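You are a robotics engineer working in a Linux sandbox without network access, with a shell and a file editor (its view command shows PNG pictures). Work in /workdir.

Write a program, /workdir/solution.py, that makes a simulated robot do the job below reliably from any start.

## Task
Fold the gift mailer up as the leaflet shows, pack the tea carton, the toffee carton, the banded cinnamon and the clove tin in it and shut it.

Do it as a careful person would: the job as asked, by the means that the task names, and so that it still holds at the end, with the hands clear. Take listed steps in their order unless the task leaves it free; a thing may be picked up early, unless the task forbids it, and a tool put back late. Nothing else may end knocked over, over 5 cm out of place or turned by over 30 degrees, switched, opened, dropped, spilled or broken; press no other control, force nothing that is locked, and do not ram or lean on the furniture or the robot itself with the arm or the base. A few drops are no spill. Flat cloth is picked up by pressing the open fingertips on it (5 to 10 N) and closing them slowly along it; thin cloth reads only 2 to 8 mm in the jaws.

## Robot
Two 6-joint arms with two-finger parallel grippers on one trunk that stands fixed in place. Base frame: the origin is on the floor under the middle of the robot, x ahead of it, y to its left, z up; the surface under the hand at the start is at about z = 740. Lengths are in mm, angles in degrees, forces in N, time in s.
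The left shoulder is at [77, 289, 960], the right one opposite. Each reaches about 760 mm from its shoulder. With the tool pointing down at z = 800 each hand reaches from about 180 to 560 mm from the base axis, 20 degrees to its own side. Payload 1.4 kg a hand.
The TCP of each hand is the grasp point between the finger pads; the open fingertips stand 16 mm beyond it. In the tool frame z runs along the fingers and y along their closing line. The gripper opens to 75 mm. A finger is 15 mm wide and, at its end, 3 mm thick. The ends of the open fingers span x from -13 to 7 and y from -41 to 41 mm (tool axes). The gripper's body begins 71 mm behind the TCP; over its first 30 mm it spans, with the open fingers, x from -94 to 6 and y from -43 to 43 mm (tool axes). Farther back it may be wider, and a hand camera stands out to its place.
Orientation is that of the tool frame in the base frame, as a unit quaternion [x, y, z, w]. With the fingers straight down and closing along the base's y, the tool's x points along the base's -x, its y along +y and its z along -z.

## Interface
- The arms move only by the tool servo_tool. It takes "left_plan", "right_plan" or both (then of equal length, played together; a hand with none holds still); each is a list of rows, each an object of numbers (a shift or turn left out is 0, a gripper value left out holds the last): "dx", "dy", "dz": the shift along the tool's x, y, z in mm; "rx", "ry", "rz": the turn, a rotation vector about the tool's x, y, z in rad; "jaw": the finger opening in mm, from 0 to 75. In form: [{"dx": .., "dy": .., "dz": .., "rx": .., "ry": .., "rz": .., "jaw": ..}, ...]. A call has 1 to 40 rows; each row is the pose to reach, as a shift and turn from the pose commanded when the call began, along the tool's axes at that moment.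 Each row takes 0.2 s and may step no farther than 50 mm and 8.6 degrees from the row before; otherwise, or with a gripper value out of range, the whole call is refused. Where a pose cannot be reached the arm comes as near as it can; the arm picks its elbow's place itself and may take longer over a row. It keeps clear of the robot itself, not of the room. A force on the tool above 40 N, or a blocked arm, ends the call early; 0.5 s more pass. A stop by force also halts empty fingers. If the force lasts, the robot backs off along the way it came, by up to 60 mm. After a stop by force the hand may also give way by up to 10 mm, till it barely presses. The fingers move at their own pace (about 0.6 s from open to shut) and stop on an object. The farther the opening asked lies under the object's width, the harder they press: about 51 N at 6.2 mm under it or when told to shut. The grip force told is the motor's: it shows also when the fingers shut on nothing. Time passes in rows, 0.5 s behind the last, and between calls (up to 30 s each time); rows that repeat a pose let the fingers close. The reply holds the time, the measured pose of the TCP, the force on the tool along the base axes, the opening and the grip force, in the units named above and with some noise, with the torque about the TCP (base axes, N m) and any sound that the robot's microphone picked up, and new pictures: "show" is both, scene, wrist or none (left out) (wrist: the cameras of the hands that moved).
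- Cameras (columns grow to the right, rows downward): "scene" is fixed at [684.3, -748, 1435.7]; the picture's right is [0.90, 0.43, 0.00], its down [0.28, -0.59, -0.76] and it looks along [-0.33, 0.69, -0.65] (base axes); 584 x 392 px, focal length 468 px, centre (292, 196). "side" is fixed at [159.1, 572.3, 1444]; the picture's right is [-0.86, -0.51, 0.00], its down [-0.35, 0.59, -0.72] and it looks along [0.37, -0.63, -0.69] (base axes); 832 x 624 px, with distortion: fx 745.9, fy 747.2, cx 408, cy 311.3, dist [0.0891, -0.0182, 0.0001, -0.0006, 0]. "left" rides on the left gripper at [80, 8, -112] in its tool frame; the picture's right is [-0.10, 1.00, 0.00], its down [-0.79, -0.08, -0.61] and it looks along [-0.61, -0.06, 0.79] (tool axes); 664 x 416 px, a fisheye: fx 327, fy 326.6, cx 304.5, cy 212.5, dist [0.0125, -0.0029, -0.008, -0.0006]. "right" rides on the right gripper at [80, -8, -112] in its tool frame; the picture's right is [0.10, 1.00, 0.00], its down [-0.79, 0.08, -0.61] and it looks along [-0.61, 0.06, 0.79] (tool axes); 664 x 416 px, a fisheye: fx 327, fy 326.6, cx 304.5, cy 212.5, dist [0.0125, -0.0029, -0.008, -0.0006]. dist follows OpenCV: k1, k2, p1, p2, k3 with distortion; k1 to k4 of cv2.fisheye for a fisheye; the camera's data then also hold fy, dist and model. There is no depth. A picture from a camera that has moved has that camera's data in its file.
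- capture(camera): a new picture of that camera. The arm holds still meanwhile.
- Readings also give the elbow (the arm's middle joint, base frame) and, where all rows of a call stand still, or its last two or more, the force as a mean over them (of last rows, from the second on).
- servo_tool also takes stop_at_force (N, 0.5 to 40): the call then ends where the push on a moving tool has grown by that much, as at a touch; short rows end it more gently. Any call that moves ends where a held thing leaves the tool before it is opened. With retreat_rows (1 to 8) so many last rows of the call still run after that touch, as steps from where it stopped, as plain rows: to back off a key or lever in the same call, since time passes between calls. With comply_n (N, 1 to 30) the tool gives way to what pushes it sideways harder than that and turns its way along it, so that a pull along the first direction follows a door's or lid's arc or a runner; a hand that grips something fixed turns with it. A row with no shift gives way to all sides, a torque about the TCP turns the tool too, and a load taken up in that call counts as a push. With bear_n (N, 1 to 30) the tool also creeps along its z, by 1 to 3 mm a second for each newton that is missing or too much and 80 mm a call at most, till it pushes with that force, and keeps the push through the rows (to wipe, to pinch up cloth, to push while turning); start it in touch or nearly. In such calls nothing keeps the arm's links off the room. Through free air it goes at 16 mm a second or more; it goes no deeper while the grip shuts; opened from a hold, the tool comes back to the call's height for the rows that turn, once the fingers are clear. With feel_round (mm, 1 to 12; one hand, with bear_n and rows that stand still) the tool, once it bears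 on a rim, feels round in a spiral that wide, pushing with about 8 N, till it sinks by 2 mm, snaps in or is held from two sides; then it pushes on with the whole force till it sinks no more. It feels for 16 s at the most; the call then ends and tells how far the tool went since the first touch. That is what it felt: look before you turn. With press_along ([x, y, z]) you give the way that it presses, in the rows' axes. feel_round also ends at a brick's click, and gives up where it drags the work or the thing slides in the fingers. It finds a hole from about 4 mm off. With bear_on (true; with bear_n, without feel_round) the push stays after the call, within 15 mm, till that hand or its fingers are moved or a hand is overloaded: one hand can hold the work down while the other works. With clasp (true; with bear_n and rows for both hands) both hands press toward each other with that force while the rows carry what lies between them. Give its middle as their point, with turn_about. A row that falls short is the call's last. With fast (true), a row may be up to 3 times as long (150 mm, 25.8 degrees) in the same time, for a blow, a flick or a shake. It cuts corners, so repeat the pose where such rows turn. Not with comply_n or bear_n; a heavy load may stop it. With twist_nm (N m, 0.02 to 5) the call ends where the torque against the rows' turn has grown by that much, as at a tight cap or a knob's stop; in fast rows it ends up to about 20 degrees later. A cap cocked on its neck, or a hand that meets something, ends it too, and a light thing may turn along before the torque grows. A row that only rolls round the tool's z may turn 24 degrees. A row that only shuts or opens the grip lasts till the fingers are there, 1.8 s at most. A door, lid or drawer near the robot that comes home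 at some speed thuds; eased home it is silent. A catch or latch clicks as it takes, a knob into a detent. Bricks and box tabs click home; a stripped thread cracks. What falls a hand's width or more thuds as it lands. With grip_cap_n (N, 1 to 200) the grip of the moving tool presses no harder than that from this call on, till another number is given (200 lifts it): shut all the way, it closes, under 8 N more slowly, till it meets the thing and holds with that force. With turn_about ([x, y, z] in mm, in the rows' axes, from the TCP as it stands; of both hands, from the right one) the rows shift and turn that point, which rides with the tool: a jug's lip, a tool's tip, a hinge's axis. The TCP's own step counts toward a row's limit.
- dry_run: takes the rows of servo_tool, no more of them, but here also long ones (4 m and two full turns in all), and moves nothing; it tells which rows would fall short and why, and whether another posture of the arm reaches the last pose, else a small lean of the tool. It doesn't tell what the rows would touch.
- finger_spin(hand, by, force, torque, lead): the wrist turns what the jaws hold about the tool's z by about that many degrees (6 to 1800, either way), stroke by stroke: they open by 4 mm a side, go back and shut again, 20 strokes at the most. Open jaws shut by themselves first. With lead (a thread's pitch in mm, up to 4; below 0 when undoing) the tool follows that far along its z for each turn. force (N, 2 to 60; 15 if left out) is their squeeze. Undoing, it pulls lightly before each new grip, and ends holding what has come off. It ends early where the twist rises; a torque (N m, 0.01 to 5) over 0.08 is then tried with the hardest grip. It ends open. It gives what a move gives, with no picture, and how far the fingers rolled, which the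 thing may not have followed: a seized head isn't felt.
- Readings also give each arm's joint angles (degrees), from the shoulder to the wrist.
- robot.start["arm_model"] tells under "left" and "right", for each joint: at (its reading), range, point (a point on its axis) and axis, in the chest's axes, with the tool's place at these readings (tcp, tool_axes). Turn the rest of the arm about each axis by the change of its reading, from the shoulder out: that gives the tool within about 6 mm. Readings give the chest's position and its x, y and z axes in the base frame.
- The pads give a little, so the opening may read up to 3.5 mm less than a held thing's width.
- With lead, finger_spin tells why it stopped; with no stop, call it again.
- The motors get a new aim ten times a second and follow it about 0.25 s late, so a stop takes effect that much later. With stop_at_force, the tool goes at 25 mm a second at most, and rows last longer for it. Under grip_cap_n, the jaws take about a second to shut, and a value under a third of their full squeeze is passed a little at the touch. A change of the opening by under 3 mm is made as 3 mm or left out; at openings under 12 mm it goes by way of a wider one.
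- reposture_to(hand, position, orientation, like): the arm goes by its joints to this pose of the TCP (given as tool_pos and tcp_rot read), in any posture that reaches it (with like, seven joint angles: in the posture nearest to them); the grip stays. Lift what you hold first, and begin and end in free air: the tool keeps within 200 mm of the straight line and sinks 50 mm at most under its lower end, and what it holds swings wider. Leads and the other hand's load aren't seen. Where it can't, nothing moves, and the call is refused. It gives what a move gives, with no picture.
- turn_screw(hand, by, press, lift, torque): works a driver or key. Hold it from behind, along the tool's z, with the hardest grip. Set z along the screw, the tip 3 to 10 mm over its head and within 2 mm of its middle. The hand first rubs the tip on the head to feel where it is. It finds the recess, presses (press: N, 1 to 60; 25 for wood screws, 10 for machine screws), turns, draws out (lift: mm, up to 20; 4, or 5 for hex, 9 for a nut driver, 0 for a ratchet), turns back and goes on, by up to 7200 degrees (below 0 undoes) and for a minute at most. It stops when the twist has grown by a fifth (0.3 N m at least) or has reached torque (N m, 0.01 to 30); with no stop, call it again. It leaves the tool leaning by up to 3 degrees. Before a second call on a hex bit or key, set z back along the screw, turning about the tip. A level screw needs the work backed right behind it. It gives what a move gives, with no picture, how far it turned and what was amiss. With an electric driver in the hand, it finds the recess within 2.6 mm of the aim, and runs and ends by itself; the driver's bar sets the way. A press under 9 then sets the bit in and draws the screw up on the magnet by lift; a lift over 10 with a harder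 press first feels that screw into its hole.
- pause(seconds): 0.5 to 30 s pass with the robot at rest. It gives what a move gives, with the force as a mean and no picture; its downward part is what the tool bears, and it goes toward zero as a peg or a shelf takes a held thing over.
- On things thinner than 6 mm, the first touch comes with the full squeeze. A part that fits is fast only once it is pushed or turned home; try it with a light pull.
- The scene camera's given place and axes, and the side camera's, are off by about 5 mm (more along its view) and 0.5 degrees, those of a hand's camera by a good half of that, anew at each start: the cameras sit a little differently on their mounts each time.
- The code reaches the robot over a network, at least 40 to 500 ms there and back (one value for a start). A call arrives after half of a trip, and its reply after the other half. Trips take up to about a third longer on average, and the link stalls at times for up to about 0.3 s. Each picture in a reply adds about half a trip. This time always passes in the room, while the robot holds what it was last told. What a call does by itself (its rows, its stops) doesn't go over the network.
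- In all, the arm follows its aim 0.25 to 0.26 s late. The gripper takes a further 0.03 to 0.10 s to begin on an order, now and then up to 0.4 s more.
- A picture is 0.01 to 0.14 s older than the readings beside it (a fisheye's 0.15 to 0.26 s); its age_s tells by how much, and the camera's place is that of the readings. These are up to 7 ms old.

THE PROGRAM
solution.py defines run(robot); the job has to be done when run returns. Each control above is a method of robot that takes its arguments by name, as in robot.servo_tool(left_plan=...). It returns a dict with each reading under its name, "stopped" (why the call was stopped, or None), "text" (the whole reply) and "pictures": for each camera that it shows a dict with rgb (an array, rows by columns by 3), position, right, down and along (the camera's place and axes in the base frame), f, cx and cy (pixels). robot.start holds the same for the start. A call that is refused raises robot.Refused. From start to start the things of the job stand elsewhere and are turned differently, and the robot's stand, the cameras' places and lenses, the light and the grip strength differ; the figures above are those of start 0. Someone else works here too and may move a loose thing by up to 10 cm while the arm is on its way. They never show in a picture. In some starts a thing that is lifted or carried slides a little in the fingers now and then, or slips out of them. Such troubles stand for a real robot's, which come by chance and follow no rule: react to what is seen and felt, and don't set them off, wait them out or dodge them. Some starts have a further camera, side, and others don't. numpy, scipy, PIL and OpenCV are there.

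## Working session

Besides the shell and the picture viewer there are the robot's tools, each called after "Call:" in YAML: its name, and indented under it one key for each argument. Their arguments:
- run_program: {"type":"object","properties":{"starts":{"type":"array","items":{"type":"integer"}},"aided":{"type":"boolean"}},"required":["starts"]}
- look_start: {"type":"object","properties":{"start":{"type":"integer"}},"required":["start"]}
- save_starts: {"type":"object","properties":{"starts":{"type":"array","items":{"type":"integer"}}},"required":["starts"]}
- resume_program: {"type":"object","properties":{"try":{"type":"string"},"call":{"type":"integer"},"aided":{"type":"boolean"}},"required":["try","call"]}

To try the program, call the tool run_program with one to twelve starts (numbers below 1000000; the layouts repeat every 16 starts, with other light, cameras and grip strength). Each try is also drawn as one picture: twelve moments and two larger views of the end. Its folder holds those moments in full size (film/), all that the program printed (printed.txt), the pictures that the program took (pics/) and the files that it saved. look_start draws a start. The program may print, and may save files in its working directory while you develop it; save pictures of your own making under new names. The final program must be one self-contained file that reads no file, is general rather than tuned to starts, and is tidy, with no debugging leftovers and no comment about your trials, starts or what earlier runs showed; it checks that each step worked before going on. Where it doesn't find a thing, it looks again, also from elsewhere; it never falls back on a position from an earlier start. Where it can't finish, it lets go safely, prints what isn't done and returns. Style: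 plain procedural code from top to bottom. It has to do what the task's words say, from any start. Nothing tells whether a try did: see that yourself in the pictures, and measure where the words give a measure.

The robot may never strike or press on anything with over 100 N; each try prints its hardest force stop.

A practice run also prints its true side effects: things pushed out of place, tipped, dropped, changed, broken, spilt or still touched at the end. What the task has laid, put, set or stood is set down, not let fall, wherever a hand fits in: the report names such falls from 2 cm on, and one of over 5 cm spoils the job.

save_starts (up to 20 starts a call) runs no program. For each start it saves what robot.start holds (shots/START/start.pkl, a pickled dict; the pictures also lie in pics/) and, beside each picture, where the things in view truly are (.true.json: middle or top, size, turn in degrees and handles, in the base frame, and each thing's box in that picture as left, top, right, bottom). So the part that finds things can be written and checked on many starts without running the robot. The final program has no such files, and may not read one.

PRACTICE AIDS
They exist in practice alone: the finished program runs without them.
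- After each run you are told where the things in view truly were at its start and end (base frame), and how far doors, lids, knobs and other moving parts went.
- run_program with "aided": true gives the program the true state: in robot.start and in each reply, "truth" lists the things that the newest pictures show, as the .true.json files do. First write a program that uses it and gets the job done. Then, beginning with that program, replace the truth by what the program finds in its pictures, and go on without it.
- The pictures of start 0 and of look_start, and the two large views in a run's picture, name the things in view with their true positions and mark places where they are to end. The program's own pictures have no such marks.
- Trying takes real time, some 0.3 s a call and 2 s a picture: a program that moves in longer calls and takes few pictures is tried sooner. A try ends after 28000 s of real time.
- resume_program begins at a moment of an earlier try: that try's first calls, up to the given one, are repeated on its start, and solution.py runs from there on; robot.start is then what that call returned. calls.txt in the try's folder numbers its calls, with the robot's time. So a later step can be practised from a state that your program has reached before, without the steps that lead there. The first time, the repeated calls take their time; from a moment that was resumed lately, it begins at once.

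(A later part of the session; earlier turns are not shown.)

```bash
cd /workdir; cat parts/10_model.py parts/20_see.py
```

```text
import re

import cv2
import numpy as np
from scipy.ndimage import gaussian_filter, gaussian_filter1d, map_coordinates
from scipy.spatial.transform import Rotation

TABLE = 740.0
CARD = 2.8
X, Y, Z = np.eye(3)
SIDE = {"left": 1, "right": -1}
OTHER = {"left": "right", "right": "left"}


def unit(vector):
    return vector / (np.linalg.norm(vector, axis=-1, keepdims=True) + 1e-12)


def dot(a, b):
    return np.sum(a * b, axis=-1)


def turn(axis, degrees):
    x, y, z = axis
    cross = np.array([[0, -z, y], [z, 0, -x], [-y, x, 0]])
    angle = np.radians(degrees)
    return np.eye(3) + np.sin(angle) * cross + (1 - np.cos(angle)) * cross @ cross


def wrap(degrees, period=360):
    return (degrees + period / 2) % period - period / 2


# ---------------------------------------------------------------- the arms

JOINT_POINTS = np.array([[60, 0, 960], [80, 0, 960], [80, 0, 1224], [325, 0, 1284],
                         [325, 0, 1210], [325, 0, 1174.0]]) - 300 * Y
JOINT_AXES = np.array([Z, Y, Y, Y, -X, -Z])
JOINT_ZERO = np.array([0, 0, 90, 90, 90, 0.0])
JOINT_LOW = np.array([-148, -88, 2, -88, 2, -118.0])
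JOINT_HIGH = np.array([173, 118, 175, 88, 178, 118.0])
TOOL_ZERO = np.array([281, -300, 1043.7])
TOOL_DOWN = np.diag([-1, 1, -1.0])


def forward(hand, joints):
    """TCP, tool axes, and a point on and the direction of each joint's axis."""
    rot, shift, points, axes = np.eye(3), np.zeros(3), [], []
    for point, axis, angle in zip(JOINT_POINTS, JOINT_AXES, joints - JOINT_ZERO):
        points.append(rot @ point + shift)
        axes.append(rot @ axis)
        step = turn(axis, angle)
        shift = shift + rot @ (point - step @ point)
        rot = rot @ step
    mirror = np.diag([1, -SIDE[hand], 1])
    return (mirror @ (rot @ TOOL_ZERO + shift), mirror @ rot @ TOOL_DOWN @ mirror,
            np.array(points) @ mirror, -SIDE[hand] * np.array(axes) @ mirror)


def inverse(hand, position, rot):
    """Joint angles for a tool pose, and the room left to the nearest limit."""
    mirror = np.diag([1, -SIDE[hand], 1])
    position, rot = mirror @ position, mirror @ rot @ mirror
    wrist = position - 166.3 * rot[:, 2] - 44 * rot[:, 0] - JOINT_POINTS[0]
    swing = np.degrees(np.arctan2(wrist[1], wrist[0]))
    rot = turn(Z, -swing) @ rot
    pitch = np.arctan2(-rot[0, 2], -rot[2, 2])
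    lean = -np.degrees(np.arcsin(np.clip(rot[1, 2], -1, 1)))
    rest = (turn(Y, np.degrees(pitch)) @ turn(-X, lean)).T @ rot @ TOOL_DOWN
    out = np.hypot(wrist[0], wrist[1]) - 20 + 74 * np.sin(pitch)
    up = wrist[2] + 74 * np.cos(pitch)
    upper, fore, span = 264, np.hypot(245, 60), np.hypot(out, up)
    bend = np.arccos(np.clip((span**2 - upper**2 - fore**2) / (2 * upper * fore), -1, 1))
    shoulder = np.arctan2(out, up) - np.arctan2(fore * np.sin(bend), upper + fore * np.cos(bend))
    elbow = bend + np.arctan2(60, 245)
    joints = np.r_[swing, np.degrees([shoulder, elbow, pitch + np.pi - shoulder - elbow]),
                   90 + lean, -np.degrees(np.arctan2(rest[1, 0], rest[0, 0]))]
    return joints, min((joints - JOINT_LOW).min(), (JOINT_HIGH - joints).min(),
                       upper + fore - span)


# -------------------------------------------------------------- the mailer
# Its own axes: x from the front wall to the lid, y to the left, z up.

def mirrored(half):
    return half + [(x, -y) for x, y in half[::-1]]


def lay_out_panels():
    """Each panel's parent, its way out from its crease, that crease's place, and its outline."""
    panels = {
        "base": (None, X, 0, mirrored([(-56.5, 103.2), (56.5, 103.2)])),
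        "front": ("base", -X, 56.5, mirrored(
            [(-56.5, 100), (-119.2, 100), (-119.2, 10), (-113, 8), (-109.5, 3)])),
        "back": ("base", X, 56.5, mirrored([(56.5, 100), (119.5, 100)])),
        "lid": ("back", X, 119.5, mirrored([(119.5, 92), (229.5, 92)])),
        "tuck": ("lid", X, 229.5, mirrored(
            [(229.5, 87.8), (264, 87.8), (275, 85), (283.5, 77), (286.3, 66)])),
    }
    ear = np.array([(59, 100), (59, 152), (102, 152), (115.6, 128), (117, 100)])
    wing = [(120, 92), (124.4, 104.4), (135, 120.3), (152, 135.4), (171, 146), (204, 146),
            (223.6, 92)]
    inner = [(54, 173), (51, 233.7), (41, 233.7), (40, 236), (20, 236), (19, 233.7)]
    for side, sign in SIDE.items():
        for name, parent, crease, outline in [
            ("front ear", "front", 100, ear * (-1, 1)),
            ("back ear", "back", 100, ear),
            ("wing", "lid", 92, wing),
            ("outer", "base", 103.2,
             [(58.2, 103.2), (58.2, 166.3), (-58.2, 166.3), (-58.2, 103.2)]),
            ("top", side + " outer", 166.3, [(54, 166.3), (54, 173), (-54, 173), (-54, 166.3)]),
            ("inner", side + " top", 173, inner + [(-x, y) for x, y in inner[::-1]]),
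        ]:
            panels[f"{side} {name}"] = (parent, sign * Y, crease, np.array(outline) * (1, sign))
    return panels


PANELS = lay_out_panels()
NAMES = list(PANELS)
PARENTS = [NAMES.index(panel[0]) if panel[0] else -1 for panel in PANELS.values()]
SLOTS = [np.array([(18, 93), (41.5, 93), (41.5, 98.5), (18, 98.5)]) * (a, b)
         for a in (1, -1) for b in (1, -1)]


def draw_blank():
    """The flat blank as a map of panel numbers, two cells a millimetre."""
    chart = np.full((1200, 1200), -1, np.int16)
    shapes = [(panel[3], number) for number, panel in enumerate(PANELS.values())]
    for outline, number in shapes + [(slot, -1) for slot in SLOTS]:
        cv2.fillPoly(chart, [np.int32(np.round(np.array(outline) * 2 + 600))], number)
    return chart


BLANK = draw_blank()


def panel_at(flat):
    cell = np.clip(np.round(flat[..., :2] * 2 + 600), 0, 1199).astype(int)
    return BLANK[cell[..., 1], cell[..., 0]]


def sample_edges():
    """Points along all edges: panel, place, outward normal, and whether it is a crease."""
    rows = []
    shapes = [(panel[3], number) for number, panel in enumerate(PANELS.values())]
    for outline, number in shapes + [(slot, 0) for slot in SLOTS]:
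        corners = np.c_[np.array(outline, float), np.zeros(len(outline))]
        for a, b in zip(corners, np.roll(corners, -1, axis=0)):
            count = int(np.linalg.norm(b - a) / 4)
            for point in a + np.outer((np.arange(count) + 0.5) / max(count, 1), b - a):
                normal = unit(np.cross(b - a, Z))
                if panel_at(point - 1.5 * normal) != number:
                    normal = -normal
                beyond = panel_at(point + 1.5 * normal)
                if beyond < 0 or PARENTS[beyond] != number:
                    rows.append((number, point, normal, beyond >= 0 and beyond == PARENTS[number]))
    return [np.array(column) for column in zip(*rows)]


EDGE_PANEL, EDGE_POINT, EDGE_NORMAL, EDGE_CREASE = sample_edges()

# What is estimated: the mailer's place, its creases, and the errors of joints and cameras.
PLACE = slice(0, 3)
CREASE = {name: 2 + number for number, name in enumerate(NAMES) if number}
BUILD = {"left": slice(19, 32), "right": slice(32, 45)}
PLAY = {"left": slice(45, 51), "right": slice(51, 57)}
MOUNT = {"left": slice(57, 63), "right": slice(63, 69), "scene": slice(69, 75),
         "side": slice(75, 81)}


def panel_frames(values):
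    """For each panel the turn and shift that take the flat blank to the room."""
    rots = [turn(Z, values[2])]
    shifts = [np.array([values[0], values[1], TABLE + CARD / 2])]
    for name, parent in zip(NAMES[1:], PARENTS[1:]):
        out, crease = PANELS[name][1:3]
        step = turn((out[1], -out[0], 0), values[CREASE[name]])
        shifts.append(shifts[parent] + rots[parent] @ (out - step @ out) * crease)
        rots.append(rots[parent] @ step)
    return np.array(rots), np.array(shifts)


def card_hits(frames, eye, points):
    """How far from the eye each ray through the points meets each panel (inf for a miss)."""
    rots, shifts = frames
    eyes = np.einsum("kji,kj->ki", rots, eye - shifts)[:, None]
    rays = np.einsum("kji,nj->kni", rots, unit(points - eye))
    far = -eyes[..., 2] / (rays[..., 2] + 1e-9)
    hit = panel_at(eyes + far[..., None] * rays) == np.arange(len(NAMES))[:, None]
    return np.where(hit & (far > 0), far, np.inf)


# ------------------------------------------------------------------ seeing

CARD_HUE = np.array([0.07, 0.085])
TABLE_HUE = np.array([-0.135, 0.015])
JOINT_PLAY = np.array([0.1, 0.12, 0.12, 0.25, 0.25, 0.25])
BACKLASH = np.array([0.17, 0.08, 0.06, 0.06, 0.1, 0.06])
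belief = {}
arms = {}


def start_belief():
    build = [1, 1.5, 1.5, 2.5, 1.5, 1.5, 5, 5, 5, 3, 3, 0.7, 0.7]
    spread = np.r_[300, 300, 90, np.full(16, 0.2), build, build, JOINT_PLAY, JOINT_PLAY,
                   np.tile([2.5, 2.5, 4, 0.35, 0.35, 0.35], 2), np.tile([5, 5, 8, 0.5, 0.5, 0.5], 2)]
    belief.update(values=np.zeros(len(spread)), cover=np.diag(spread**2))


def assume(index, value, spread):
    """Forget what was known of some estimates and start them anew."""
    belief["values"][index] = value
    belief["cover"][index, :] = belief["cover"][:, index] = 0
    doubt(index, spread)


def doubt(index, spread):
    index = np.arange(len(belief["values"]))[index]
    belief["cover"][index, index] += np.square(spread)


def true_tool(hand, joints, values):
    """Where the tool really is: the joints' zeros, the arm's seat and its links are all off."""
    error = values[BUILD[hand]]
    position, rot, points, axes = forward(hand, joints + error[:6] + values[PLAY[hand]])
    slides = np.vstack([X, Y, Z, unit(points[2] - points[1]), unit(points[3] - points[2])])
    seat = turn(X, error[11]) @ turn(Y, error[12])
    position = points[0] + seat @ (position + error[6:11] @ slides - points[0])
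    return position, seat @ rot, points, axes, slides


def take_view(name, picture):
    """A picture with its hue, its masks of card and table, and the joints behind it."""
    rgb = gaussian_filter(picture["rgb"].astype(np.float32), (0.7, 0.7, 0))
    light = rgb.sum(axis=2) + 20
    hue = (rgb[..., :2] - rgb[..., 1:]) / light[..., None]
    card = (np.linalg.norm(hue - CARD_HUE, axis=2) < 0.045) & (light > 80)
    table = np.linalg.norm(hue - TABLE_HUE, axis=2) < 0.06
    view = dict(picture, name=name, hue=hue, light=light, card=card, table=table)
    if name in SIDE:
        arm = arms[name]
        view.update(read=forward(name, arm["read"]), joints=arm["read"] - arm["way"] * BACKLASH)
    return view


def true_camera(view, values):
    """A camera's place and axes, with the estimated errors taken out."""
    name = view["name"]
    eye, axes = np.array(view["position"]), np.c_[view["right"], view["down"], view["along"]]
    if name in SIDE:
        position, rot = true_tool(name, view["joints"], values)[:2]
        change = rot @ view["read"][1].T
        eye, axes = position + change @ (eye - view["read"][0]), change @ axes
    error = values[MOUNT[name]]
    return eye + axes @ error[:3], axes @ Rotation.from_rotvec(np.radians(error[3:])).as_matrix()


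def project(view, camera, points):
    local = (points - camera[0]) @ camera[1]
    radius = np.hypot(local[..., 0], local[..., 1]) + 1e-9
    angle = np.arctan2(radius, local[..., 2])
    k = view.get("dist", np.zeros(5))
    if view.get("model") == "fisheye":
        bent = np.minimum(angle, 1.3) * np.polyval(np.r_[k[::-1], 1], np.minimum(angle, 1.3)**2)
    else:
        bent = np.tan(np.minimum(angle, 0.9))
        bent = bent * (1 + k[0] * bent**2 + k[1] * bent**4)
    focal = np.array([view["f"], view.get("fy", view["f"])])
    return local[..., :2] * (bent / radius)[..., None] * focal + (view["cx"], view["cy"])


def read(image, pixels, order=1):
    return map_coordinates(image, [pixels[..., 1], pixels[..., 0]], order=order,
                           output=np.float32, cval=0)


def visible_edges(values, eye):
    """The mailer's edge points in sight: panel, place, way across, and what lies behind."""
    frames = rots, shifts = panel_frames(values)
    rot = rots[EDGE_PANEL]
    points = np.einsum("nij,nj->ni", rot, EDGE_POINT) + shifts[EDGE_PANEL]
    normal, face = np.einsum("nij,nj->ni", rot, EDGE_NORMAL), rot[:, :, 2]
    ray = unit(points - eye)
    across = unit(np.cross(np.cross(face, normal), ray))
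    across *= np.sign(dot(across, normal))[:, None]
    hidden = card_hits(frames, eye, points).min(axis=0) < dot(points - eye, ray) - 5
    free = np.isinf(card_hits(frames, eye, points + 4 * across).min(axis=0)) & ~EDGE_CREASE
    skin = np.where(free | (dot(normal, ray) > 0), np.sign(dot(across, face)), 0)
    skin = np.where(EDGE_CREASE, -np.sign(dot(face, ray)), skin)
    points = points + face * (skin * CARD / 2)[:, None]
    return EDGE_PANEL[~hidden], points[~hidden], across[~hidden], free[~hidden]


def match_edges(view, values, reach):
    """Find the edges within reach pixels of where they are expected; the misses are in mm."""
    camera = true_camera(view, values)
    panel, points, across, free = visible_edges(values, camera[0])
    pixels = project(view, camera, points)
    way = project(view, camera, points + across) - pixels
    scale = np.linalg.norm(way, axis=1) + 1e-9
    steps = np.arange(-reach - 5, reach + 5.1, 0.5)
    lines = pixels[:, None] + steps[:, None] * unit(way)[:, None]
    card, table = read(view["card"], lines, 0), read(view["table"], lines, 0)
    inside = np.maximum(card[:, :-20], card[:, 4:-16])
    red = read(view["hue"][..., 0], lines)
    rim = (red[:, 7:-13] - red[:, 13:-7]) * inside * np.maximum(table[:, 20:], table[:, 16:-4])
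    shade = np.log(read(view["light"], lines) + 1)
    line = gaussian_filter1d(np.abs(shade[:, 8:-12] - shade[:, 12:-8]), 3, axis=1)
    line *= inside * np.maximum(card[:, 20:], card[:, 16:-4]) * (reach <= 6)
    strength = np.where(free[:, None], rim / 0.07, line / 0.04)
    best = strength.argmax(axis=1)
    near = np.abs(np.arange(strength.shape[1]) - best[:, None]) <= 4
    weight = near * np.maximum(strength - 0.6 * strength.max(axis=1, keepdims=True), 0)
    miss = weight @ steps[10:-10] / (weight.sum(axis=1) + 1e-9) / scale
    found = (strength.max(axis=1) > 1) & (best > 0) & (best < strength.shape[1] - 1)
    noise = np.where(free, 0.4, 1.2) + 1 / scale
    return panel[found], points[found], across[found], miss[found], noise[found], scale[found]


def sensitivity(view, values, points, across, panel=None):
    """How far the points seem to shift across their edges for a unit of each estimate."""
    def lever(point, axis):
        return np.radians(dot(across, np.cross(axis, points - point)))

    name = view["name"]
    table = np.zeros((len(points), len(values)))
    eye, axes = true_camera(view, values)
    table[:, MOUNT[name]] = -np.c_[across @ axes, np.transpose([lever(eye, a) for a in axes.T])]
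    if panel is None:
        return table
    if name in SIDE:
        pivots, axes, slides = true_tool(name, view["joints"], values)[2:]
        table[:, PLAY[name]] = -np.transpose([lever(*joint) for joint in zip(pivots, axes)])
        table[:, BUILD[name]] = np.c_[table[:, PLAY[name]], -across @ slides.T,
                                      -lever(pivots[0], X), -lever(pivots[0], Y)]
    rots, shifts = panel_frames(values)
    table[:, PLACE] = np.c_[across[:, :2], lever(shifts[0], Z)]
    chain = panel.copy()
    while chain.max(initial=0) > 0:
        for number in np.unique(chain[chain > 0]):
            out, crease = PANELS[NAMES[number]][1:3]
            swing = lever(rots[number] @ out * crease + shifts[number],
                          rots[number] @ np.cross(out, Z))
            table[chain == number, CREASE[NAMES[number]]] = swing[chain == number]
        chain = np.where(chain > 0, np.take(PARENTS, chain), 0)
    return table


def fit_views(views, reaches=(20, 12, 6, 4, 3, 3)):
    """Improve the belief by the edges in these views."""
    prior, values = np.linalg.inv(belief["cover"]), belief["values"].copy()
    for reach in reaches:
        found = [match_edges(view, values, reach) for view in views]
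        table = np.vstack([sensitivity(view, values, points, across, panel)
                           for view, (panel, points, across, *_) in zip(views, found)])
        miss, noise, scale = (np.concatenate(column) for column in list(zip(*found))[3:])
        step = np.zeros(len(values))
        for width in (reach / 2, reach / 4, reach / 5):
            weight = 1 / (1 + ((miss - table @ step) * scale / width)**2) / (2 * noise)**2
            known = prior + table.T @ (table * weight[:, None])
            step = np.linalg.solve(known, table.T @ (weight * miss)
                                   + prior @ (belief["values"] - values))
        values += step
    belief.update(values=values, cover=np.linalg.inv(known))
    return len(miss), np.median(np.abs(miss - table @ step) * scale)


def measure(table, miss, noise):
    """Improve the belief by measurements with these sensitivities."""
    cover = belief["cover"]
    gain = cover @ table.T @ np.linalg.inv(table @ cover @ table.T + noise**2 * np.eye(len(miss)))
    belief.update(values=belief["values"] + gain @ miss, cover=cover - gain @ table @ cover)


def find_fingertip(brightness, pixel):
    """The middle of the topmost part of the dark finger near a pixel."""
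    column, row = np.int32(pixel) - (28, 32)
    patch = brightness[row:row + 58, column:column + 57].astype(float)
    dark, light = np.percentile(patch[-8:], 10), np.percentile(patch[:24], 25)
    share = np.clip((light - patch) / (light - dark + 1e-6) * 2 - 0.5, 0, 1)
    solid = cv2.morphologyEx(np.uint8(share > 0.5), cv2.MORPH_OPEN, np.ones((3, 3)))
    count, labels = cv2.connectedComponents(solid)
    if count < 2 or light < dark + 25:
        return None
    finger = labels == np.bincount(labels[-1], minlength=count)[1:].argmax() + 1
    if finger[:3].any() or not 120 < finger.sum() < 1600:
        return None
    share *= cv2.dilate(np.uint8(finger), np.ones((5, 5)))
    above = np.cumsum(share.sum(axis=1)) - share.sum(axis=1)
    share *= np.clip((30 - above) / (share.sum(axis=1) + 1e-6), 0, 1)[:, None]
    return np.tensordot(np.indices(share.shape)[::-1], share) / share.sum() + (column, row)


def fit_fingertips(views):
    """Learn how a hand's camera sits from the open fingertips, which are dark in all its views."""
    view, values = views[-1], belief["values"]
    brightness = np.max([view["rgb"] for view in views], axis=(0, 3))
    position, rot = true_tool(view["name"], view["joints"], values)[:2]
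    camera = true_camera(view, values)
    tables, misses = [], []
    for point in position + np.array([[5, -38.9, 15], [5, 38.9, 15]]) @ rot.T:
        pixel = project(view, camera, point)
        seen = find_fingertip(brightness, pixel)
        if seen is None:
            return False
        across = aim(point - camera[0], camera[1][:, 0]).T[:2]
        misses.append(np.linalg.solve((project(view, camera, point + across) - pixel).T,
                                      seen - pixel))
        tables.append(sensitivity(view, values, np.array([point, point]), across))
    measure(np.vstack(tables), np.concatenate(misses), 0.3)
    return True
```

```bash
cd /workdir; cat parts/30_move.py parts/50_fold.py
```

```text
# ------------------------------------------------------------------ moving
# The joints are soft, so a push is made by commanding each joint as much
# beyond its place as its spring needs to give the torque.

STIFFNESS = np.radians([80, 80, 80, 10, 10, 10.0])
FRICTION = np.array([0.3, 0.85, 0.5, 0.55, 0.35, 0.45]) + BACKLASH
TIP = np.array([-1.5, 0, 16])
NO_FORCE = np.zeros(3)


class Trouble(Exception):
    """A step could not be done as planned."""


def note_readings(reply):
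    for hand, arm in arms.items():
        if hand + "_joint angles" in reply:
            arm["read"] = np.delete(np.array(reply[hand + "_joint angles"], float), 2)
        if hand + "_grip_width" in reply:
            arm["width"] = reply[hand + "_grip_width"]


def rest_where_read(hand):
    arm = arms[hand]
    arm.update(sent=arm["read"], planned=arm["read"], way=np.zeros(6), force=NO_FORCE,
               torque=np.zeros(6))


def aim(along, camera_side):
    """Tool axes with the fingers along one way and the hand's camera toward another."""
    z = unit(along)
    x = unit(camera_side - z * dot(camera_side, z))
    return np.c_[x, np.cross(z, x), z]


def where(hand, point=TIP, which="read"):
    """The place of a point of the tool, and the tool's axes."""
    arm = arms[hand]
    joints = arm[which] - (arm["way"] * BACKLASH if which == "read" else 0)
    position, rot = true_tool(hand, joints, belief["values"])[:2]
    return position + rot @ point, rot


def solve(hand, place, rot, point=TIP):
    """The joint readings that bring a point of the tool to a place, and the room left."""
    goal = position = place - rot @ point
    asked = rot
    for _ in range(3):
        got, got_rot = true_tool(hand, inverse(hand, position, asked)[0], belief["values"])[:2]
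        position, asked = position + goal - got, rot @ got_rot.T @ asked
    return inverse(hand, position, asked)


def reach(hand, place, rot, point=TIP):
    """The joints for a pose; at the end of the arm's range the fingers point a little outward."""
    axis = unit(np.cross(place - forward(hand, JOINT_ZERO)[2][0], Z))
    for pitch in range(0, 31, 2):
        joints, room = solve(hand, place, turn(axis, pitch) @ rot, point)
        if room > 3:
            return joints
    raise Trouble(f"the {hand} hand cannot reach {np.round(place)}")


def command(hand, joints, force=NO_FORCE, point=TIP):
    """What to send so that the arm rests at these joints and pushes with this force."""
    arm = arms[hand]
    position, rot, pivots, axes = forward(hand, joints)
    torque = np.cross(axes, position + rot @ point - pivots) @ force / 1000
    way = np.clip(arm["way"] + (joints - arm["planned"]) / 0.1, -1, 1)
    arm.update(planned=joints, way=way, force=force, torque=torque)
    return np.clip(joints + way * FRICTION + torque / STIFFNESS, JOINT_LOW + 0.5, JOINT_HIGH - 0.5)


def path(hand, *stops, point=TIP, step=25):
    """Commands for straight moves through stops of (place, axes) or (place, axes, force)."""
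    legs = []
    place, rot = where(hand, point, "planned")
    force = arms[hand]["force"]
    for stop in stops:
        goal, goal_rot, goal_force = (*stop, NO_FORCE)[:3]
        swing = Rotation.from_matrix(goal_rot @ rot.T).as_rotvec()
        count = 1 + int(max(np.linalg.norm(goal - place) / step, np.linalg.norm(swing) / 0.09,
                            np.linalg.norm(goal_force - force) / 2.5))
        for part in np.arange(1, count + 1) / count:
            joints = reach(hand, place + (goal - place) * part,
                           Rotation.from_rotvec(swing * part).as_matrix() @ rot, point)
            legs.append((joints, force + (goal_force - force) * part))
        place, rot, force = goal, goal_rot, goal_force
    return [command(hand, joints, force, point) for joints, force in legs]


def swing_path(hand, joints):
    """Commands that take the arm by its joints to another posture."""
    start = arms[hand]["planned"]
    count = 1 + int(np.abs(joints - start).max() / 6)
    return [command(hand, start + (joints - start) * part)
            for part in np.arange(1, count + 1) / count]


def gap(hand, start, end):
    """The shift and turn between two commands, along the tool's axes at the first."""
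    (a, a_rot), (b, b_rot) = forward(hand, start)[:2], forward(hand, end)[:2]
    return np.r_[a_rot.T @ (b - a), Rotation.from_matrix(a_rot.T @ b_rot).as_rotvec()]


def short_rows(plans):
    """The hands' commands side by side, with rows put in between where a step is too long."""
    rows = [{hand: arms[hand]["sent"] for hand in plans}]
    for number in range(max(len(plan) for plan in plans.values())):
        last = rows[-1]
        row = {hand: plan[min(number, len(plan) - 1)] for hand, plan in plans.items()}
        gaps = np.array([gap(hand, last[hand], row[hand]) for hand in plans])
        parts = 1 + int(max(np.linalg.norm(gaps[:, :3], axis=1).max() / 42,
                            np.linalg.norm(gaps[:, 3:], axis=1).max() / 0.135))
        rows += [{hand: last[hand] + (row[hand] - last[hand]) * (part + 1) / parts
                  for hand in plans} for part in range(parts)]
    return rows[1:]


def send(robot, plans, jaws=None, settle=1, patience=4, **options):
    """Play the hands' commands together.

    Card that yields between the fingers reads as a thing lost from them. That stop slackens
    both arms, so they take up their commands again, as many times as patience allows.
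    """
    moving, rows = list(plans), short_rows(plans)
    rows += rows[-1:] * settle
    for hand, jaw in (jaws or {}).items():
        arms[hand]["jaw"] = jaw
    while rows:
        calls = {hand + "_plan": [
            dict(zip(("dx", "dy", "dz", "rx", "ry", "rz"),
                     gap(hand, arms[hand]["sent"], row[hand]).tolist()), jaw=float(arms[hand]["jaw"]))
            for row in rows[:40]] for hand in rows[0]}
        reply = robot.servo_tool(**calls, **options)
        note_readings(reply)
        stop = re.search(r"row (\d+) \((\w+) hand\)(.*left the tool)?", reply["stopped"] or "")
        if stop and patience and (stop[3] or stop[2] not in moving):
            patience -= 1
            rest = rows[min(int(stop[1]), 40, len(rows)) - 1:]
            plans = {hand: [row.get(hand, arm["sent"]) for row in rest] for hand, arm in arms.items()}
            for hand, arm in arms.items():
                arm["sent"] = arm["read"]
                plans[hand][:1] = np.linspace(arm["read"], plans[hand][0], 6)[1:]
            rows = short_rows(plans)
        elif reply["stopped"] or "short" in reply["text"]:
            for hand in arms if reply["stopped"] else rows[0]:
                rest_where_read(hand)
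            raise Trouble(f"a move ended early ({reply['stopped'] or 'out of reach'})")
        else:
            for hand, joints in rows[:40][-1].items():
                arms[hand]["sent"] = joints
            rows = rows[40:]


def move(robot, hand, *stops, point=TIP, step=25, jaw=None, **options):
    jaws = None if jaw is None else {hand: jaw}
    send(robot, {hand: path(hand, *stops, point=point, step=step)}, jaws, **options)


def follow(robot, hand, stops, point=TIP, most=8):
    """Go through stops of (place, axes, force, opening), making up for each lag by more force."""
    extra = NO_FORCE
    for place, rot, force, jaw in stops:
        move(robot, hand, (place, rot, force + extra), point=point, step=12, jaw=jaw)
        position, rot, pivots, axes = forward(hand, arms[hand]["read"])
        lever = np.cross(axes, position + rot @ point - pivots)
        give = lever.T @ (lever / STIFFNESS[:, None]) * np.radians(1) / 1000
        extra = extra + 0.7 * np.linalg.solve(give, place - where(hand, point)[0])
        extra *= min(1, most / np.linalg.norm(extra))


def set_jaws(robot, hand, jaw, cap=200):
    send(robot, {hand: [arms[hand]["sent"]] * 5}, {hand: jaw}, grip_cap_n=cap)
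    return arms[hand]["width"]


def at(x, y, z):
    """A place in the mailer's axes, z counted from the table."""
    return np.r_[belief["values"][:2], TABLE] + toward(x, y, z)


def toward(x, y, z):
    return turn(Z, belief["values"][2]) @ (x, y, z)


def on(panel, point, angles=None):
    """Where a point of the flat blank is now, or would be with some creases at other angles."""
    values = belief["values"].copy()
    for crease, angle in (angles or {}).items():
        values[CREASE[crease]] = angle
    rots, shifts = panel_frames(values)
    return rots[NAMES.index(panel)] @ point + shifts[NAMES.index(panel)]


def tool(along, camera_side):
    """Tool axes from two ways in the mailer's axes."""
    return aim(toward(*along), toward(*camera_side))


def fingertip(hand, rot, way):
    """The tip, in the tool's axes, of the finger that stands farther along a way."""
    return TIP + Y * np.sign(rot[:, 1] @ way) * (arms[hand]["width"] / 2 + 1.2)


def photograph(robot, name):
    reply = robot.capture(camera=name)
    note_readings(reply)
    return take_view(name, reply["pictures"][name])


def look(robot, *names, reaches=(20, 12, 6, 4, 3, 3)):
    views = [photograph(robot, name) for name in names]
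    for name in set(names) & set(SIDE):
        assume(PLAY[name], 0, JOINT_PLAY)
    fit_views(views, reaches)
    return views


# ----------------------------------------------------------------- folding

DWELL = 10


def hold_down(robot, hand, place, rot, force, jaw):
    move(robot, hand, (place + 60 * Z, rot), (place + 12 * Z, rot), jaw=jaw, step=35)
    move(robot, hand, (place, rot), (place, rot, -force * Z), step=8)


def lift_off(robot, hand, height=60, jaw=None):
    place, rot = where(hand, which="planned")
    move(robot, hand, (place, rot), (place + height * Z, rot), jaw=jaw)


def peel(robot, hand, panel, edge, rot, angle):
    """Raise a flat panel: one finger bears behind its crease, the other rolls its edge up."""
    out = toward(*PANELS[panel][1])
    hinge = np.cross(out, Z)
    rot = turn(hinge, -2) @ rot
    move(robot, hand, (on(panel, edge) - 31.5 * out + 25 * Z, rot), jaw=75, step=35, settle=2)
    look(robot, hand)
    place = on(panel, edge) - 31.5 * out
    move(robot, hand, (place, rot), (place, rot, -12 * Z), step=10)
    point = fingertip(hand, rot, -out)
    place, rot = where(hand, point);dbg(robot,hand,'12N',out)
    move(robot, hand, (place, rot, -25 * Z), (place, turn(hinge, -1) @ rot, -25 * Z), point=point)
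    dbg(robot,hand,'25N',out)
    width = set_jaws(robot, hand, 50, cap=10);dbg(robot,hand,'shut',out)
    point = fingertip(hand, rot, -out)
    place, rot = where(hand, point)
    stops = [(place, turn(hinge, part) @ rot, -25 * Z) for part in np.linspace(0, angle, 16)]
    move(robot, hand, *stops, point=point);dbg(robot,hand,'rolled',out)
    place, rot = stops[-1][:2]
    set_jaws(robot, hand, 75)
    move(robot, hand, (place, rot), (place + 15 * Z + 5 * out, rot), (place + 70 * Z, turn(hinge, -angle) @ rot),
         point=point)
    return width


def against(crease, panel, spot, angle, rot, moment):
    """A stop that holds a crease at an angle by a spot of a panel, against a moment in N mm."""
    place = on(panel, spot, {crease: angle})
    way = on(panel, spot, {crease: angle + 1}) - place
    return place, rot, way * np.radians(moment) / dot(way, way)


def steps(first, last, step=9):
    return np.linspace(first, last, 2 + int(abs(last - first) / step))


def rest_after(angle):
    """Where a crease springs back to from its farthest fold."""
    return 0.55 * angle - 4


def fold_front(robot):
    """Grip the front wall, tip the base up by it to crease the back wall, then overfold it."""
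    hold_down(robot, "left", at(80, 60, CARD), tool((0.1, -0.5, -1), (-0.3, 1, 0)), 14, 0)

    def grip(angle, tip=0):
        hinge, axis = at(56.5, 0, CARD / 2), toward(0, 1, 0)
        place = on("front", (-91, -40, 0), {"front": angle})
        return (hinge + turn(axis, tip) @ (place - hinge),
                turn(axis, angle + tip - 90) @ tool((0, 0.8, -1), (0, -1, 0)))

    place, rot = grip(60)
    move(robot, "right", (place + toward(-22, 0, 50), rot), (place + toward(-22, 0, 0), rot),
         (place, rot), jaw=75, step=15)
    width = set_jaws(robot, "right", 0, cap=30)
    tips = [grip(60 - 0.45 * tip, tip) for tip in np.linspace(0, 75, 11)]
    move(robot, "right", *tips, *tips[:4:-1])
    lift_off(robot, "left", 130)
    move(robot, "right", *tips[4::-1])
    hold_down(robot, "left", at(36, 60, CARD), tool((0.03, -0.55, -1), (0, 1, 0)), 17, 0)
    doubt(PLACE, (8, 8, 3))
    assume(CREASE["front"], 57, 5)
    assume(CREASE["back"], 23, 6)
    look(robot, "left", "right")
    move(robot, "right", *[(*grip(angle), -3 * Z) for angle in steps(60, 128, 7)], grip(128))
    rot = grip(128)[1]
    set_jaws(robot, "right", 20)
    point = fingertip("right", rot, toward(-1, 0, 0))

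    def stop(angle, moment):
        return against("front", "front", (-103, -40, -3), angle, rot, moment)

    place = stop(146, 0)[0]
    move(robot, "right", stop(126, 240), stop(136, 280), (place, rot, toward(3, 0, -8)),
         (place, rot, toward(5.5, 0, -18)), point=point, step=5)
    robot.pause(seconds=DWELL)
    peek(robot,'right','front max')
    move(robot, "right", *[stop(angle, 0) for angle in steps(142, 125)], point=point, step=12)
    stops = [(stop(angle, 0)[0], grip(angle)[1]) for angle in steps(120, 80)]
    move(robot, "right", *stops, point=point, jaw=35)
    lift_off(robot, "right", 70)
    return width


def between(value, table):
    """Read off a table of {value: point} by straight lines."""
    return np.array([np.interp(value, list(table), column) for column in zip(*table.values())])


def fold_back(robot):
    """Sweep the lid up from behind: first with the base held, then on with a side wall held."""
    def stop(angle, moment):
        along = between(angle, {20: (0.5, 0.75, -0.45), 45: (0.25, 0.88, -0.4),
                                75: (-0.1, 0.95, -0.28), 100: (-0.2, 0.85, -0.45),
                                135: (0, 0.75, -0.65)})
        spot = between(angle, {20: (250, -88, -7), 70: (242, -85, -7), 85: (205, -85, -9),
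                               110: (136, -85, -13), 146: (131, -85, -15)})
        return against("back", "back", spot, angle, tool(along, (-1, 0, 0)), moment)

    point, start = TIP - 27 * Z, belief["values"][CREASE["back"]] - 4
    place, rot, _ = stop(start, 0)
    move(robot, "right", (at(30, -200, 130), rot), (place - 60 * rot[:, 2] + toward(-20, -30, 15), rot),
         (place - 45 * rot[:, 2], rot), (place, rot), point=point, jaw=0)
    move(robot, "right", *[stop(angle, 220) for angle in steps(start, 70)], point=point, step=15)
    robot.pause(seconds=3)
    move(robot, "right", *[stop(angle, 0) for angle in steps(65, 30)], point=point)
    lift_off(robot, "left", 90)
    hold_down(robot, "left", at(0, 205, CARD), tool((0, -0.7, -1), (0, 1, 0)), 20, 75)
    move(robot, "right", *[stop(angle, 220) for angle in steps(30, 105, 5)], point=point, step=15)
    place, rot, _ = stop(146, 0)
    move(robot, "right", *[stop(angle, 220) for angle in steps(105, 146, 3)],
         (place, rot, toward(-4.5, 0, -13.5)), point=point, step=15)
    robot.pause(seconds=DWELL)
    peek(robot, "scene",'back max')
    place, rot, _ = stop(72, 0)
    move(robot, "right", *[stop(angle, 0) for angle in steps(142, 72, 6)],
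         (place + toward(-10, -70, 10), stop(30, 0)[1]), point=point)
    return stop


def hold_base(robot, hand):
    """Bear on the base; two fingertips, set apart, also keep it from turning."""
    side = SIDE[hand]
    rot = tool((0.05, -0.55 * side, -1), (0, side, 0))
    move(robot, hand, (at(-3, 150 * side, 150), rot), (at(-1, 70 * side, 110), rot), jaw=40, step=35)
    hold_down(robot, hand, at(0, 35 * side, CARD), rot, 19, 40)


def withdraw(robot, hand, jaw=None):
    """Take a hand up and out to its own side, where its camera sees the mailer."""
    side = SIDE[hand]
    place, rot = where(hand, which="planned")
    move(robot, hand, (place, rot), (place + 30 * Z - 50 * rot[:, 2], rot),
         (at(-10, 190 * side, 150), tool((0.15, -0.35 * side, -1), (-0.5, side, 0))), jaw=jaw, step=35)


def ear_tool(hand, wall, angle):
    poses = {"front": {0: (0.45, -0.58, -0.8, -0.3, 1, 0), 90: (0.15, -0.7, -0.7, -0.25, 1, 0),
                       150: (-0.15, -0.62, -0.75, -0.15, 1, 0)},
             "back": {10: (-0.1, -0.75, -0.65, -1, 0, 0), 50: (0.3, -0.72, -0.65, -1, 0, 0),
                      90: (0.8, -0.65, -0.65, -1, 0, 0), 150: (1, -0.6, -0.68, -1, 0, 0)}}[wall]
    return tool(*between(angle, poses).reshape(2, 3) * (1, SIDE[hand], 1))


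def fold_ear(robot, hand, wall):
    """Push an ear round, low down so that its wall stays put, and hold it there to set."""
    side, ear, end = SIDE[hand], f"{hand} {wall} ear", 1 if wall == "back" else -1

    def stop(angle, moment):
        return against(ear, ear, (79 * end, 136 * side, -5), angle, ear_tool(hand, wall, angle),
                       moment)

    start = belief["values"][CREASE[ear]]
    place, rot, _ = stop(start - 32, 0)
    move(robot, hand, (place + toward(0, 75 * side, 75), rot),
         (place + toward(0, 20 * side, 15), rot), jaw=0, step=35)
    move(robot, hand, (place, rot), *[stop(angle, 65) for angle in steps(start, 152, 8)], step=10)
    robot.pause(seconds=DWELL)
    peek(robot,hand,'ear max')
    rot = stop(120, 0)[1]
    stops = [(stop(angle, 0)[0], rot) for angle in steps(135, 80, 15)]
    move(robot, hand, *stops, (stops[-1][0] + toward(-10, 65 * side, 60), rot))


def nudge_wall(robot, hand, wall):
    """Push a wall upright from outside; its crease's friction then keeps it there."""
    side, end = SIDE[hand], 1 if wall == "back" else -1

    def stop(angle, moment):
        return against(wall, wall, (102 * end, 86 * side, -4), angle, ear_tool(hand, wall, 0), moment)

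    place, rot, _ = stop(55, 0)
    move(robot, hand, (place + toward(0, 75 * side, 75), rot), (place, rot), jaw=0, step=35)
    move(robot, hand, *[stop(angle, 90) for angle in steps(62, 96)],
         *[stop(angle, 0) for angle in steps(90, 65)], (place + toward(0, 75 * side, 75), rot), step=12)


def side_pose(hand, outer, bend):
    top = np.interp(bend, (50, 110, 180), (2, 12, 90))
    return {f"{hand} outer": outer, f"{hand} top": top, f"{hand} inner": bend - top}


def side_tool(hand, lean, pitch=0.55):
    """Fingers that close across a side wall, leaning out from the mailer by so many degrees."""
    return turn(toward(SIDE[hand], 0, 0), -lean) @ tool((pitch, 0, -1), (-1, 0, 0))


def crease_side(robot, hand):
    """Grip a side's raised end and bend its creases, so that it stands up as a hook."""
    side = SIDE[hand]

    def grip(outer, bend):
        return (on(f"{hand} inner", (0, 206 * side, 0), side_pose(hand, outer, bend)),
                side_tool(hand, 90 - outer - bend))

    place, rot = grip(0, 58)
    move(robot, hand, (place + toward(0, 22 * side, 50), rot), jaw=75, step=35)
    move(robot, hand, (place + toward(0, 22 * side, 0), rot), (place, rot), step=12)
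    rep('at',hand)
    width = set_jaws(robot, hand, 0, cap=30)
    rep('gripped',hand)
    move(robot, hand, *[grip(0, bend) for bend in steps(58, 112)], step=12)
    rep('bent',hand)
    move(robot, hand, *[grip(outer, 112 - outer) for outer in steps(0, 62, 6)], step=12)
    rep('lifted',hand)
    move(robot, hand, *[grip(outer, 53) for outer in steps(60, 33)], step=12)
    set_jaws(robot, hand, 40)
    place, rot = grip(33, 53)
    move(robot, hand, (place - 60 * rot[:, 2], rot))
    return width


def roll_side(robot, hand):
    """Straddle a side's hook, push it upright, roll it over the ears and squeeze it home."""
    side = SIDE[hand]

    def straddle(outer, bend, low, push):
        angles = side_pose(hand, outer, bend)
        back = on(f"{hand} outer", (0, (103.2 + low) * side, -3), angles)
        over = on(f"{hand} inner", (0, 211 * side, -3), angles)
        span = over - back
        lean = np.degrees(np.arctan2(span[2], -span @ toward(0, side, 0)))
        rot, jaw = side_tool(hand, min(lean, 62)), np.linalg.norm(span) - 3
        return (over + rot[:, 1] * np.sign(rot[:, 1] @ -span) * (jaw + 3) / 2, rot,
                toward(0, -side * push[0], push[1]), jaw)

    place, rot, _, jaw = straddle(22, 50, 50, (0, 0))
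    move(robot, hand, (place + toward(0, 55 * side, 70), rot), (place + toward(0, 35 * side, 10), rot), jaw=jaw)
    follow(robot, hand, [
        straddle(35, 58, 50, (0, 0)), straddle(50, 60, 50, (1, 0.5)), straddle(65, 62, 50, (2, 0.5)),
        straddle(78, 65, 50, (3, 0)), straddle(88, 72, 48, (3.5, -0.5)), straddle(90, 90, 45, (3.5, -2)),
        straddle(90, 110, 42, (3.5, -2.5)), straddle(90, 130, 36, (3.5, -2)), straddle(90, 150, 30, (3.5, -1.5))])
    photograph(robot, "scene")
    place = at(0, 100 * side, 26)
    move(robot, hand, (place, side_tool(hand, 0), toward(0, -3 * side, -3)), jaw=0, grip_cap_n=25, settle=5)
    photograph(robot, "scene")
    follow(robot, hand, [(place - 3 * Z, side_tool(hand, 0), toward(0, -3 * side, -10), 0)] * 2)
```

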